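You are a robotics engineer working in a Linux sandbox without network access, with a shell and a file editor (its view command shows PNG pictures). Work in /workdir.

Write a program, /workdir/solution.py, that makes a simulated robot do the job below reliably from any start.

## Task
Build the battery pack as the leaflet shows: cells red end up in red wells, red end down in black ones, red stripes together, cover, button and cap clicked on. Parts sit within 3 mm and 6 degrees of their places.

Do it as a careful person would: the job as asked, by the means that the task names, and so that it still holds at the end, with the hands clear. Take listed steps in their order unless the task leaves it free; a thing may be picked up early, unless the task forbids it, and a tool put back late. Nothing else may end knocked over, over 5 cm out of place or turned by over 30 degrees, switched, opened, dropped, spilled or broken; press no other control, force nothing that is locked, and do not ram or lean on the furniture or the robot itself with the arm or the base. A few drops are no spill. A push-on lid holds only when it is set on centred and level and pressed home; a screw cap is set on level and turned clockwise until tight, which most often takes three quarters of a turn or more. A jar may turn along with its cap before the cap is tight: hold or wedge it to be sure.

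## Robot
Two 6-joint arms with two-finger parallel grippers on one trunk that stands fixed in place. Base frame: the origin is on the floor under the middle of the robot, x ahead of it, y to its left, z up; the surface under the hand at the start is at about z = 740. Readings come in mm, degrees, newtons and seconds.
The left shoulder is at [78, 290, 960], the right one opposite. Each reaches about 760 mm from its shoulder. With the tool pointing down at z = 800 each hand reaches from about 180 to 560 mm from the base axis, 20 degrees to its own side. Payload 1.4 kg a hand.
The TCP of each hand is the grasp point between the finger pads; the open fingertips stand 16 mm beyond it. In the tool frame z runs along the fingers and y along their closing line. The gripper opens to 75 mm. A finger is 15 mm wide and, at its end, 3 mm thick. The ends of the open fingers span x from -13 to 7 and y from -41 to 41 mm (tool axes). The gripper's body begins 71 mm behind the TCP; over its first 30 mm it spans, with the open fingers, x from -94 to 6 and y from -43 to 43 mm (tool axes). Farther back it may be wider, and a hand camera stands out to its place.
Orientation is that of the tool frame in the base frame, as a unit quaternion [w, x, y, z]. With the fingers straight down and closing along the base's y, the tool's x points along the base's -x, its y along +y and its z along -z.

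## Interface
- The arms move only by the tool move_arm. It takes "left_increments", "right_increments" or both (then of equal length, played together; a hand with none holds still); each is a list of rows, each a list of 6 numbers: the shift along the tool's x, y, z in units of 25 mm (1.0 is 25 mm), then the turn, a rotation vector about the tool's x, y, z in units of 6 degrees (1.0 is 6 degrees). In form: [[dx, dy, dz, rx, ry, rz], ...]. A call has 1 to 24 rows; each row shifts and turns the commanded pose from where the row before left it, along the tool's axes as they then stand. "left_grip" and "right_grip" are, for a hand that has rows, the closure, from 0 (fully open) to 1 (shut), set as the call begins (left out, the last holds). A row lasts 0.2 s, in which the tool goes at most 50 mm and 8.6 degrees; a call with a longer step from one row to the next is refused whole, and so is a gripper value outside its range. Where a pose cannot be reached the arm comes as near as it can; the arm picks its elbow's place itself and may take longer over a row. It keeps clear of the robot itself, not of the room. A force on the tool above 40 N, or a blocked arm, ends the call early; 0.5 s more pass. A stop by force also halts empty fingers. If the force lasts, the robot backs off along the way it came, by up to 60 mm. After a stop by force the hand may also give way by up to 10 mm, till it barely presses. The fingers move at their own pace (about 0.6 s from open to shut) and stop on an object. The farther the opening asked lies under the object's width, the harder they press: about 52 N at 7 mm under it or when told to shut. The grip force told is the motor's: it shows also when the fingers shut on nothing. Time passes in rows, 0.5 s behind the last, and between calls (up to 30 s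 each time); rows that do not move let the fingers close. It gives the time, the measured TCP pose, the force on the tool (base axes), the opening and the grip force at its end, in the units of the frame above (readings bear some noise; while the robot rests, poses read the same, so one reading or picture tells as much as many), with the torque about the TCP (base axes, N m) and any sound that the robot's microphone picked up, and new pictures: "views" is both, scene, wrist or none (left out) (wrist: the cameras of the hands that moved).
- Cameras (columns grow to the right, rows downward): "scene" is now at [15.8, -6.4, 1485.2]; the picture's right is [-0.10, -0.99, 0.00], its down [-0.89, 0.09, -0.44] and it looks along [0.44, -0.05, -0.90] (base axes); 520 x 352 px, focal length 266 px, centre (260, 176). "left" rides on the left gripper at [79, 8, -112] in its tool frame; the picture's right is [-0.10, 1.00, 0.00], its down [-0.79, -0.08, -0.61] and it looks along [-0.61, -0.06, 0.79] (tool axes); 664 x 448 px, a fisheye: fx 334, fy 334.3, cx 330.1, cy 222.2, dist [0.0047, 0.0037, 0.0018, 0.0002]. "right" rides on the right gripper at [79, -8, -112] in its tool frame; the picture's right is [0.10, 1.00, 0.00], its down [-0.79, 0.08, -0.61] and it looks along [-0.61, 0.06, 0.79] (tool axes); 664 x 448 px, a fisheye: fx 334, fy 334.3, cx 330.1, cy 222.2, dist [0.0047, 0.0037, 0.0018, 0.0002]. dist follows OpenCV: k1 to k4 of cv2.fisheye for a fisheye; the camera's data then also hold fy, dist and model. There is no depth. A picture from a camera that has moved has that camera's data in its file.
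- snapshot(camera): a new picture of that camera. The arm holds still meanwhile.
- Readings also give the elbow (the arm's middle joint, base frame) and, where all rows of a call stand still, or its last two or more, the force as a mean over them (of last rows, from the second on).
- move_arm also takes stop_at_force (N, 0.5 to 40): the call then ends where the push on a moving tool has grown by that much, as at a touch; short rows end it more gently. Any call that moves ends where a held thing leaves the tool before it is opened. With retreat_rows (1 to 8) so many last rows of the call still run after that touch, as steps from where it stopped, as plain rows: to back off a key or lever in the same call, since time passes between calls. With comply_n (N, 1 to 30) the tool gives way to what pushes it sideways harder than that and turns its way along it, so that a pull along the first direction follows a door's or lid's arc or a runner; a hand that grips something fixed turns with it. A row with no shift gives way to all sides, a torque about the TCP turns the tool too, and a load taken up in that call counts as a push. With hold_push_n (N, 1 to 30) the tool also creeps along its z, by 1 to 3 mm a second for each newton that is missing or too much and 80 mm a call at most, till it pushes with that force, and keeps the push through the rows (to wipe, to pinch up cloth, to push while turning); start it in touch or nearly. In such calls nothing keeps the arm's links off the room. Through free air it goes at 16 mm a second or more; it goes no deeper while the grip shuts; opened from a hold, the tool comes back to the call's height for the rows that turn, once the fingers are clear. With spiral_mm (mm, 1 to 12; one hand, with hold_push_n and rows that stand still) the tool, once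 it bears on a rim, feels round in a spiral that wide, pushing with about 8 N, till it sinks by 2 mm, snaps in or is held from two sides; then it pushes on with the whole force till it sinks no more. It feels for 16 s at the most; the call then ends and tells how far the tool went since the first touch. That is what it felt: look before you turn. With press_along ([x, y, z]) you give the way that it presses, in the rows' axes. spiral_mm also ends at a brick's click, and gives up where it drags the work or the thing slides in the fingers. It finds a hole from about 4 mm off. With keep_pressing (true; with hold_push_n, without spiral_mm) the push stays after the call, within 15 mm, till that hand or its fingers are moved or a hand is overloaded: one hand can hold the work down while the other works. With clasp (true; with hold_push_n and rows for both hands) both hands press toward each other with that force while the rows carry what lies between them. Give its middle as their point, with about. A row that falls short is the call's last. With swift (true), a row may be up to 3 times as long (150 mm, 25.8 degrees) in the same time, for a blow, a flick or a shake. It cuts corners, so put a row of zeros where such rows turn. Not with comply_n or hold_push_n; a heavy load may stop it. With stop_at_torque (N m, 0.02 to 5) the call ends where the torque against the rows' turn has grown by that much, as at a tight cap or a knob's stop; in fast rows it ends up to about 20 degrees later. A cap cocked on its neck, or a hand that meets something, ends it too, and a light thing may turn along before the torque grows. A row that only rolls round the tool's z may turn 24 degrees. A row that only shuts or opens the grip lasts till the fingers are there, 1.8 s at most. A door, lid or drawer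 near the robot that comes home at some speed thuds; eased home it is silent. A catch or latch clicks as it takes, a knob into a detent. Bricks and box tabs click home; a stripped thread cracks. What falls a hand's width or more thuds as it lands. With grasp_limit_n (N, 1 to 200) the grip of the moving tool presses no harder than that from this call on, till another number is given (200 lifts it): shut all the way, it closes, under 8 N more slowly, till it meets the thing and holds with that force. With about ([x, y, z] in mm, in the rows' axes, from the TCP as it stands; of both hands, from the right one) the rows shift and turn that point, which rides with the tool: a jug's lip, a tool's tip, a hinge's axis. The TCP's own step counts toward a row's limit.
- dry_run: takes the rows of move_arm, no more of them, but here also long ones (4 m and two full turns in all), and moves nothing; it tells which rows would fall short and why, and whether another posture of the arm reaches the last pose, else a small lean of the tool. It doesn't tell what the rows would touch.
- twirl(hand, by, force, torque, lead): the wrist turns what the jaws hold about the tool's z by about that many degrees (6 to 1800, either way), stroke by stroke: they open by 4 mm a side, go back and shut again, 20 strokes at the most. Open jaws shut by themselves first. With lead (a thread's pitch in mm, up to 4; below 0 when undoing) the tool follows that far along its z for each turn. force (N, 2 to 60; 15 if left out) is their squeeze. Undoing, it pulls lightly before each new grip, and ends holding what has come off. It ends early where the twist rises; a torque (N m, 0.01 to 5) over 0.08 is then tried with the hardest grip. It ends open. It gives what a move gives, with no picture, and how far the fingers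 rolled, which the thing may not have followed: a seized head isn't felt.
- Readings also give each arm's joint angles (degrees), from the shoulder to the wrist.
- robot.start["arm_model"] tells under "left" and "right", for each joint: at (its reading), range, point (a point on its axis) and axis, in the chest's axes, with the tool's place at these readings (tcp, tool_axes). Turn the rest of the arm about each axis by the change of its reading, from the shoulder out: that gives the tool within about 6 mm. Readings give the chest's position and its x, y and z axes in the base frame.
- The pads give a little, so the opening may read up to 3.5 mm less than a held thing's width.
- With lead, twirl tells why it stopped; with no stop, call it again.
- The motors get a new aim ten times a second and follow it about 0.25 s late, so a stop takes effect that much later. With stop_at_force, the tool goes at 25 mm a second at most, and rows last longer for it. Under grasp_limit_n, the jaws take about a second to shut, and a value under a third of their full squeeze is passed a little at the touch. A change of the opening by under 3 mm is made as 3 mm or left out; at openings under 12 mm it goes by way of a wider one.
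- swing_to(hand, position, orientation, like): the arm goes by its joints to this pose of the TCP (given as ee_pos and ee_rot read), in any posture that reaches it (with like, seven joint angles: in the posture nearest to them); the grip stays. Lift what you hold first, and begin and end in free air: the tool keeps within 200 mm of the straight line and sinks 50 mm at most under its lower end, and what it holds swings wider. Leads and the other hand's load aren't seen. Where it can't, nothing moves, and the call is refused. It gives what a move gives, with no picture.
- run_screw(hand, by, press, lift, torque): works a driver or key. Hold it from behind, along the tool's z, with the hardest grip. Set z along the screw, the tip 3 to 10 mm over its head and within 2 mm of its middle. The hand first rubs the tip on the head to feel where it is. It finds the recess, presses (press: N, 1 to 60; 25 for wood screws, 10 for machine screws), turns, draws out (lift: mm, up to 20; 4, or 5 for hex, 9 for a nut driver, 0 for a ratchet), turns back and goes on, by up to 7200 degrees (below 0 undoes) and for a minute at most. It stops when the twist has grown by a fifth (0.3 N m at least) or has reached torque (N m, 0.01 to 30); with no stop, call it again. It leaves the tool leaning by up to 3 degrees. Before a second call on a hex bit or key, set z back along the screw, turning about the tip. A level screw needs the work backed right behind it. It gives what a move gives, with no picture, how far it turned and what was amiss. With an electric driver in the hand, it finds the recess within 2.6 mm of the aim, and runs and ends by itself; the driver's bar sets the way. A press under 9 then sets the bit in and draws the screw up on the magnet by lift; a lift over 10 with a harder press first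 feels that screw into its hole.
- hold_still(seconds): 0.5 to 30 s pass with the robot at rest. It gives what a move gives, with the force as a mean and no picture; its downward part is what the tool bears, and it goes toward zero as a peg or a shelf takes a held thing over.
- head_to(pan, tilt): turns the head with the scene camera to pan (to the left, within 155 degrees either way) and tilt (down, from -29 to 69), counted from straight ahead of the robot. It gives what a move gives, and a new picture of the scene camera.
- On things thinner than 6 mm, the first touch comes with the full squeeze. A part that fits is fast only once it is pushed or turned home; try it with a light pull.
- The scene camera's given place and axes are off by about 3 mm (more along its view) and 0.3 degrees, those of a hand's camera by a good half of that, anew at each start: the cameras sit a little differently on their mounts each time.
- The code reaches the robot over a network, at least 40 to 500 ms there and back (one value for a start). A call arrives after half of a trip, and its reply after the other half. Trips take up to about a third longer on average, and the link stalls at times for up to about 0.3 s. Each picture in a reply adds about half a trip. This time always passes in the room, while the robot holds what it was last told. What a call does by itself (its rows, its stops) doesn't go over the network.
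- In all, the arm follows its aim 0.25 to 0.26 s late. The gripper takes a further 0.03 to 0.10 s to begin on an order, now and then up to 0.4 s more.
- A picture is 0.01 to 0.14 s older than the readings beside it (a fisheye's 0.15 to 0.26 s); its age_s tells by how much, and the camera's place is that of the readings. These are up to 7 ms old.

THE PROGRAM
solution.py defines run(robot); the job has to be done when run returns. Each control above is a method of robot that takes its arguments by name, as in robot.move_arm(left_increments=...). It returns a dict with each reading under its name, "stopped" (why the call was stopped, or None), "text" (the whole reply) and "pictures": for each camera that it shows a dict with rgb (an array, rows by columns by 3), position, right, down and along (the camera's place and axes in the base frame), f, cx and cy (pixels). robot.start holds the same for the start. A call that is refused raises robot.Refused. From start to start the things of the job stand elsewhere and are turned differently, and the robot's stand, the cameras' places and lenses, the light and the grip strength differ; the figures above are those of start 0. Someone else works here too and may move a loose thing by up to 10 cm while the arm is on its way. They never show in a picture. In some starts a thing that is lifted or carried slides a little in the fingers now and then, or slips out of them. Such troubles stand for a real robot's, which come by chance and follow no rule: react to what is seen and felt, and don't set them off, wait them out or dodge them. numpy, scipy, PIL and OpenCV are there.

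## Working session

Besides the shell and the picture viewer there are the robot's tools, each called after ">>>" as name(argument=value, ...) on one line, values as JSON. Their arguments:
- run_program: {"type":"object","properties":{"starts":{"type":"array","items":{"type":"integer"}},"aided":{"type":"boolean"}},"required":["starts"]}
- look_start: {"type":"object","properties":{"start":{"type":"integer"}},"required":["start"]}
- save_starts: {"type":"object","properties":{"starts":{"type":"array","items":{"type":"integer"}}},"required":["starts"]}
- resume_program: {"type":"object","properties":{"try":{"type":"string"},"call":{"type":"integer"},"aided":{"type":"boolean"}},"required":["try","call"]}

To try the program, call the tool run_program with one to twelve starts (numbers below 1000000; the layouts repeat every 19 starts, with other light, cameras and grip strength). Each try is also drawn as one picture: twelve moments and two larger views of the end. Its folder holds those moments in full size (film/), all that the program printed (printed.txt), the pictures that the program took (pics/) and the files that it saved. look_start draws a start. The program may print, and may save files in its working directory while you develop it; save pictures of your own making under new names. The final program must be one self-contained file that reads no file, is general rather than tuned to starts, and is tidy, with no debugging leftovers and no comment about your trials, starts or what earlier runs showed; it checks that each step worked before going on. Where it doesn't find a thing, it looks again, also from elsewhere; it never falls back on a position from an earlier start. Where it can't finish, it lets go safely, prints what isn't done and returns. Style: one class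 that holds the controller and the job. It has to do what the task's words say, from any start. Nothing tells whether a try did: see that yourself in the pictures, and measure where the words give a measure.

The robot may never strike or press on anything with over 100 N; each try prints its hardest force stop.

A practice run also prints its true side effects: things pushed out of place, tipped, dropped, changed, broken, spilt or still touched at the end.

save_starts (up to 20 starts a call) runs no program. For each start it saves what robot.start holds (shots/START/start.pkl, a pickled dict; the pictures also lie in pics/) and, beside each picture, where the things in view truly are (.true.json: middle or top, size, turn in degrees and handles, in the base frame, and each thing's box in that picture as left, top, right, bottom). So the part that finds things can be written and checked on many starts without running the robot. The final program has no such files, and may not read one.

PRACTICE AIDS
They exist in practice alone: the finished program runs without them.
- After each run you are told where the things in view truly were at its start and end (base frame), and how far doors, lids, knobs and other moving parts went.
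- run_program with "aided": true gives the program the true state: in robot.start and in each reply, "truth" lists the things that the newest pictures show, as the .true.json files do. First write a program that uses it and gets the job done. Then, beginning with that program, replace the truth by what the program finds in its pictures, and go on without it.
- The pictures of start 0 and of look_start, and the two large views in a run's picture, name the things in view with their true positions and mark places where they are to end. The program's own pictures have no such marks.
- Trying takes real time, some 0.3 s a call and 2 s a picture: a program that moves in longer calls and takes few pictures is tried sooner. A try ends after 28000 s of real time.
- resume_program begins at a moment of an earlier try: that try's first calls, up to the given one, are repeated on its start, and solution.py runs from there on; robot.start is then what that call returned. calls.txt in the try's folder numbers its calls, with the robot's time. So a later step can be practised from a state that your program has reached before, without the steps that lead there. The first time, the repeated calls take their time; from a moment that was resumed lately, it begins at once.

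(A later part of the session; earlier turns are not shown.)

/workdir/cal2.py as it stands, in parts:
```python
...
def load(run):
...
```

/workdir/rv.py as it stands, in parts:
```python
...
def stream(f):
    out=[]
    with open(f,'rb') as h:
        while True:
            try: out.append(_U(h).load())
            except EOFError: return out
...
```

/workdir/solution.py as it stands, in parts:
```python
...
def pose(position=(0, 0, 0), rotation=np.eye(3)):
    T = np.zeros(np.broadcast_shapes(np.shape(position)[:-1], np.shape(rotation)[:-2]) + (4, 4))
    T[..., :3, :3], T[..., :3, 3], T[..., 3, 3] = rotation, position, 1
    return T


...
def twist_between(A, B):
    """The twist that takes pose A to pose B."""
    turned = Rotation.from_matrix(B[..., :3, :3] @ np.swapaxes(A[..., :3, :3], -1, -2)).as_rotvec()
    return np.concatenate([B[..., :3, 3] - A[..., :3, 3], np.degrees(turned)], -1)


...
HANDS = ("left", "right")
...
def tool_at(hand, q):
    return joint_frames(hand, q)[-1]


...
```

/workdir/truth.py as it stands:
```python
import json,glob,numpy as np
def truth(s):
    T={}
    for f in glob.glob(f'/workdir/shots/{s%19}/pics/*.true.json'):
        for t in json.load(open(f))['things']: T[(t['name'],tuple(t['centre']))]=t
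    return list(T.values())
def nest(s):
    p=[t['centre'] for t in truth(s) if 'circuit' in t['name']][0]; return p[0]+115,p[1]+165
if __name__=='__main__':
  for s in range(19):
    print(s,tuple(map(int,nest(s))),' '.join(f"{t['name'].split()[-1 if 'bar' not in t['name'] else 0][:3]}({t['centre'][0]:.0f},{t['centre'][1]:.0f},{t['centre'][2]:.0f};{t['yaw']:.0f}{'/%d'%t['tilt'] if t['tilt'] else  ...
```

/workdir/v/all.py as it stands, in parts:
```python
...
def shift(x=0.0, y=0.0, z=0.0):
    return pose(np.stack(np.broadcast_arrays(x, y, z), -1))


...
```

```bash
cd /workdir; ls runs/007_start8 runs/008_start1 runs/004_start12; sed -n 1,60p runs/008_start1/solution.py | tail -5; tail -40 runs/008_start1/solution.py; cat > t.py <<'E'
from lib import *
np.set_printoptions(precision=2)
for s in range(6):
    S=pickle.load(open(f'shots/{s}/start.pkl','rb'))
    for h in HANDS:
        w,*v=S[h+'_ee_rot']; T=pose(S[h+'_ee_pos'],Rotation.from_quat([*v,w]).as_matrix())
        q=np.array(S[h+'_joint angles']); print(S[h+'_ee_pos'],S[h+'_ee_rot'],q, twist_between(tool_at(h,np.delete(q,2)),T), S['chest position'])
E
python t.py
```

```text
runs/004_start12:
calls.txt
film
film.png
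log.pkl
pics
printed.txt
solution.py

runs/007_start8:
calls.txt
film
film.png
log.pkl
pics
printed.txt
solution.py
steps.pkl

runs/008_start1:
calls.txt
film
film.png
log.txt
pics
printed.txt
solution.py
survey.pkl

def angle_between(a, b):
    return np.degrees(np.arccos(np.clip((unit(a) * unit(b)).sum(-1), -1, 1)))


        self.play({hand: np.linspace(self.joints(hand), PARKED, 9)[1:] for hand in HANDS})
        for pan, tilt in ((0, 62), (15, 55), (-15, 55), (0, 68), (0, 45)):
            self.reading = self.robot.head_to(pan=pan, tilt=tilt)
            view = make_view(self.reading["pictures"]["scene"])
            fit = find_bench(view, 740 + BOARD_HEIGHT)
            if fit.support > 0.6:
                break
        else:
            raise Stuck("the bench is not to be seen")
        for arm in self.arms.values():
            arm.parked = True
        self.bench, self.pack = thing(BENCH, fit.pose), [thing(TRAY, fit.pose)]
        self.furniture = [self.bench, thing(GROUND, fit.pose), thing(LEAFLET, find_leaflet(view, fit.pose).pose)]
        balance(view, self.things())
        self.overview = view

    def survey(self):
        """Pictures of the whole bench, each half by the hand on its side."""
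        for hand in HANDS:
            for x, y in ((70, -70), (110, -170), (280, -170), (430, -130), (380, 50), (230, 60), (60, 60)):
                self.look_at(apply(self.bench.pose, (-SIDE[hand] * x, y, 0)), hands=[hand])


import pickle,time
np.set_printoptions(suppress=True,precision=1,linewidth=200)
def slim(v): return Record(**{k:x for k,x in vars(v).items() if k not in('blockers','fit')})
def run(robot):
    b=PackBuilder(robot); log=open('log.txt','w'); V=[]; seen={}
    look=b.look
    def look2(h):
        arm=b.arms[h]; pred=true_tool(h,arm.calibration,b.joints(h))@arm.mount; t=time.process_time()
        v=look(h); print(h,b.reading['clock'],'sup %.2f'%v.fit.support,v.fit.count,twist_between(pred,v.pose),'nudge',twist_between(np.eye(4),arm.nudge),'cpu %.1f'%(time.process_time()-t),file=log,flush=True)
        w=slim(v); w.hand=h; w.tool=b.tool(h); w.opening=b.opening(h); w.q=b.joints(h); w.support=v.fit.support; V.append(w)
        for t in b.reading.get('truth',[]): seen[t['name'],tuple(t['centre'])]=t
        return v
    b.look=look2
    b.find_furniture(); b.survey()
    for h in HANDS: print(h,b.arms[h].calibration,file=log)
    pickle.dump(dict(V=V,scene=slim(b.overview),bench=b.bench.pose,leaf=b.furniture[2].pose,truth=list(seen.values()),arms={h:(a.calibration,a.mount) for h,a in b.arms.items()}),open('survey.pkl','wb'))
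    print('min support',min(v.support for v in V),len(V))
[300.6, 143.3, 966.8] [-0.003, 0.0, 1.0, -0.002] [28.7 11.8  0.  94.6 73.8 89.7 28.7] [-0.16  0.19 -0.26 -0.06  0.02 -0.  ] [0.1, -0.1, 960.0]
[298.6, -148.1, 966.7] [-0.002, -0.002, 1.0, 0.003] [28.  10.7  0.  95.9 73.4 89.6 27.9] [-0.24  0.28 -0.36 -0.01  0.04  0.13] [0.1, -0.1, 960.0]
[359.8, 264.6, 966.6] [-0.01, 0.0, 1.0, 0.003] [ 6.  17.3  0.  87.9 76.  90.2  6. ] [-0.02  0.15 -0.08  0.02 -0.03  0.  ] [-0.0, 0.1, 960.1]
[318.6, -98.2, 966.5] [-0.002, -0.003, 1.0, -0.003] [33.9 20.6  0.  83.3 76.5 90.2 33.6] [ 0.61 -0.2  -0.18  0.04  0.01  0.04] [-0.0, 0.1, 960.1]
[221.2, 503.8, 965.1] [-0.003, 0.0, 1.0, 0.006] [-44.4   3.7   0.  104.2  71.9  90.7 -44.4] [-0.19 -0.17 -0.42  0.05 -0.   -0.  ] [-0.1, -0.1, 960.0]
[291.0, -415.4, 987.8] [-0.002, 0.001, 1.0, -0.007] [-22.3   5.6   0.   97.   77.4  90.9 -22.1] [ 0.32 -0.08 -0.33  0.03 -0.11  0.09] [-0.1, -0.1, 960.0]
[311.1, 118.9, 967.6] [-0.001, 0.001, 1.0, -0.002] [31.4 16.3  0.  88.8 74.8 89.7 31.3] [-0.36  0.19  0.05  0.08  0.04 -0.01] [-0.2, -0.0, 960.1]
[309.6, -131.9, 969.4] [0.007, -0.001, 1.0, 0.002] [29.9 13.8  0.  91.4 74.1 90.2 29.8] [ 0.24  0.16 -0.12  0.05 -0.1   0.02] [-0.2, -0.0, 960.1]
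[281.5, 431.5, 966.4] [-0.001, -0.001, 1.0, 0.008] [-25.8   5.2   0.  102.3  72.3  91.  -25.7] [-0.16 -0.06 -0.28 -0.07 -0.14  0.01] [-0.1, 0.1, 960.0]
[348.9, -186.4, 966.4] [0.001, 0.0, 1.0, -0.002] [18.9 17.6  0.  87.3 75.1 90.2 18.9] [-0.32  0.12 -0.18 -0.04 -0.05  0.  ] [-0.1, 0.1, 960.0]
[350.6, 184.6, 966.8] [0.002, -0.001, 1.0, 0.002] [19.1 17.9  0.  86.8 75.2 90.3 19.2] [ 0.02 -0.39 -0.14 -0.02 -0.04  0.01] [-0.1, 0.0, 960.0]
[272.4, -446.9, 964.6] [0.0, 0.001, 1.0, -0.009] [-29.4   4.7   0.  103.2  71.6  90.9 -29.2] [ 0.4   0.18 -0.34 -0.   -0.    0.09] [-0.1, 0.0, 960.0]
```

```bash
cd /workdir; cat > t.py <<'E'
from rv import *
np.set_printoptions(precision=2)
P=stream('runs/013_start0/plays.pkl')
for h in HANDS:
    E=[];
    for p in P:
        if p['hand']==h and 8<=p['n']<=56:
            e=twist_between(tool_at(h,p['rows'][-1])@shift(z=20),tool_at(h,p['q1'])@shift(z=20)); E.append(e)
            if p['n']>30: print(h,p['n'],e)
    E=np.array(E)[:23]; print(E.mean(0),E.std(0)); print(p['q1'], [p['q1'] for p in P if p['n']==20])
E
python t.py
```

```text
left 31 [ 0.81 -0.32  0.34 -0.23 -0.1  -0.06]
left 32 [ 0.62  0.28  0.97 -0.04 -0.15 -0.06]
left 33 [ 0.75  1.18  1.29 -0.08 -0.2  -0.06]
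left 34 [ 1.25  0.72  1.8  -0.   -0.48 -0.06]
left 35 [ 1.06  0.2   0.89 -0.04 -0.19 -0.06]
left 36 [ 0.39  0.48 -0.03 -0.09 -0.23 -0.06]
left 37 [ 1.5   0.31  1.33 -0.25 -0.51 -0.06]
left 38 [ 0.82  0.46  1.19 -0.29 -0.21 -0.05]
left 39 [ 2.22 -0.49  2.31 -0.34 -0.71 -0.05]
left 40 [ 1.74  0.07  2.04 -0.62 -0.41 -0.03]
left 41 [ 0.87  0.51  0.23 -0.34 -0.03  0.19]
left 42 [-0.44 -0.06 -1.3  -0.06  0.25  0.07]
left 43 [-1.8   0.16 -2.25  0.21  0.64  0.06]
left 44 [-0.47 -0.38 -1.72  0.03  0.22  0.05]
left 45 [-1.18 -0.18 -1.7   0.3   0.5   0.05]
left 46 [-1.21 -1.11 -2.79  0.23  0.55  0.16]
left 47 [-2.18 -0.26 -3.    0.38  0.72  0.16]
left 48 [-1.36  0.34 -2.62  0.42  0.65  0.16]
left 49 [ 0.25 -0.62 -2.56  0.34  0.36  0.28]
left 50 [ 0.07  0.06 -1.81  0.37  0.3   0.17]
left 51 [-1.12 -0.37 -2.48  0.4   0.59  0.17]
left 52 [-1.43 -1.27 -3.46  0.54  0.65  0.18]
left 53 [-1.53 -0.13 -3.55  0.57  0.71  0.19]
left 54 [-0.71  0.24 -2.15  0.36  0.42  0.31]
left 55 [ 0.76  0.9  -0.6   0.    0.11  0.23]
left 56 [ 0.06  0.1   0.   -0.    0.11  0.23]
[ 0.15 -0.17 -0.56  0.02  0.02 -0.05] [0.94 0.63 0.85 0.09 0.19 0.12]
[ -0.82 -15.14 133.72  27.73  98.22   6.55] [array([15.5 , 27.62, 81.35, 71.06, 88.8 , 14.35]), array([15.46, 27.15, 81.53, 70.96, 88.67, 14.21])]
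right 31 [ 0.61  0.62  0.94  0.24 -0.1   0.17]
right 32 [ 1.55  0.64  1.57  0.38 -0.5  -0.06]
right 33 [ 0.15  0.6   0.39  0.31 -0.2   0.18]
right 34 [ 1.51  1.48  1.5   0.58 -0.37  0.17]
right 35 [ 1.24  0.58  1.99  0.28 -0.42  0.29]
right 36 [ 1.47  0.84  2.27  0.43 -0.47  0.06]
right 37 [ 1.76  0.31  2.13  0.59 -0.4  -0.07]
right 38 [ 1.84  0.34  1.28  0.29 -0.56  0.05]
right 39 [ 1.6  -0.17  1.32  0.45 -0.37 -0.08]
right 40 [ 1.43  0.51  1.64  0.27 -0.41 -0.08]
right 41 [-0.07  0.33  0.13 -0.12  0.09 -0.06]
right 42 [ 0.34  0.72 -0.81 -0.05  0.02 -0.17]
right 43 [-0.54 -0.06 -1.75 -0.21  0.18 -0.17]
right 44 [-0.71 -0.67 -1.92 -0.49  0.34 -0.39]
right 45 [-0.72 -0.98 -2.9  -0.18  0.62 -0.16]
right 46 [-0.77 -0.43 -2.89 -0.34  0.44 -0.16]
right 47 [-0.94 -0.02 -2.5  -0.61  0.6  -0.16]
right 48 [-2.1   0.34 -3.42 -0.76  0.77 -0.16]
right 49 [-1.23 -0.16 -3.36 -0.57  0.6  -0.39]
right 50 [-0.53 -0.82 -2.21 -0.25  0.3   0.06]
right 51 [-0.84 -0.47 -2.28 -0.51  0.36  0.05]
right 52 [-1.05 -0.27 -2.46 -0.66  0.42  0.05]
right 53 [-1.73 -0.29 -3.45 -0.34  0.71 -0.18]
right 54 [-1.31  0.52 -2.35 -0.48  0.42 -0.2 ]
right 55 [ 0.24  0.9  -0.5  -0.   -0.11  0.  ]
right 56 [-0.    0.16  0.1  -0.11  0.   -0.  ]
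[ 0.59 -0.05 -0.15 -0.   -0.1   0.04] [0.7  0.54 0.65 0.1  0.17 0.1 ]
[ -0.82 -15.14 133.72  27.73  98.22   6.55] [array([15.5 , 27.62, 81.35, 71.06, 88.8 , 14.35]), array([15.46, 27.15, 81.53, 70.96, 88.67, 14.21])]
```

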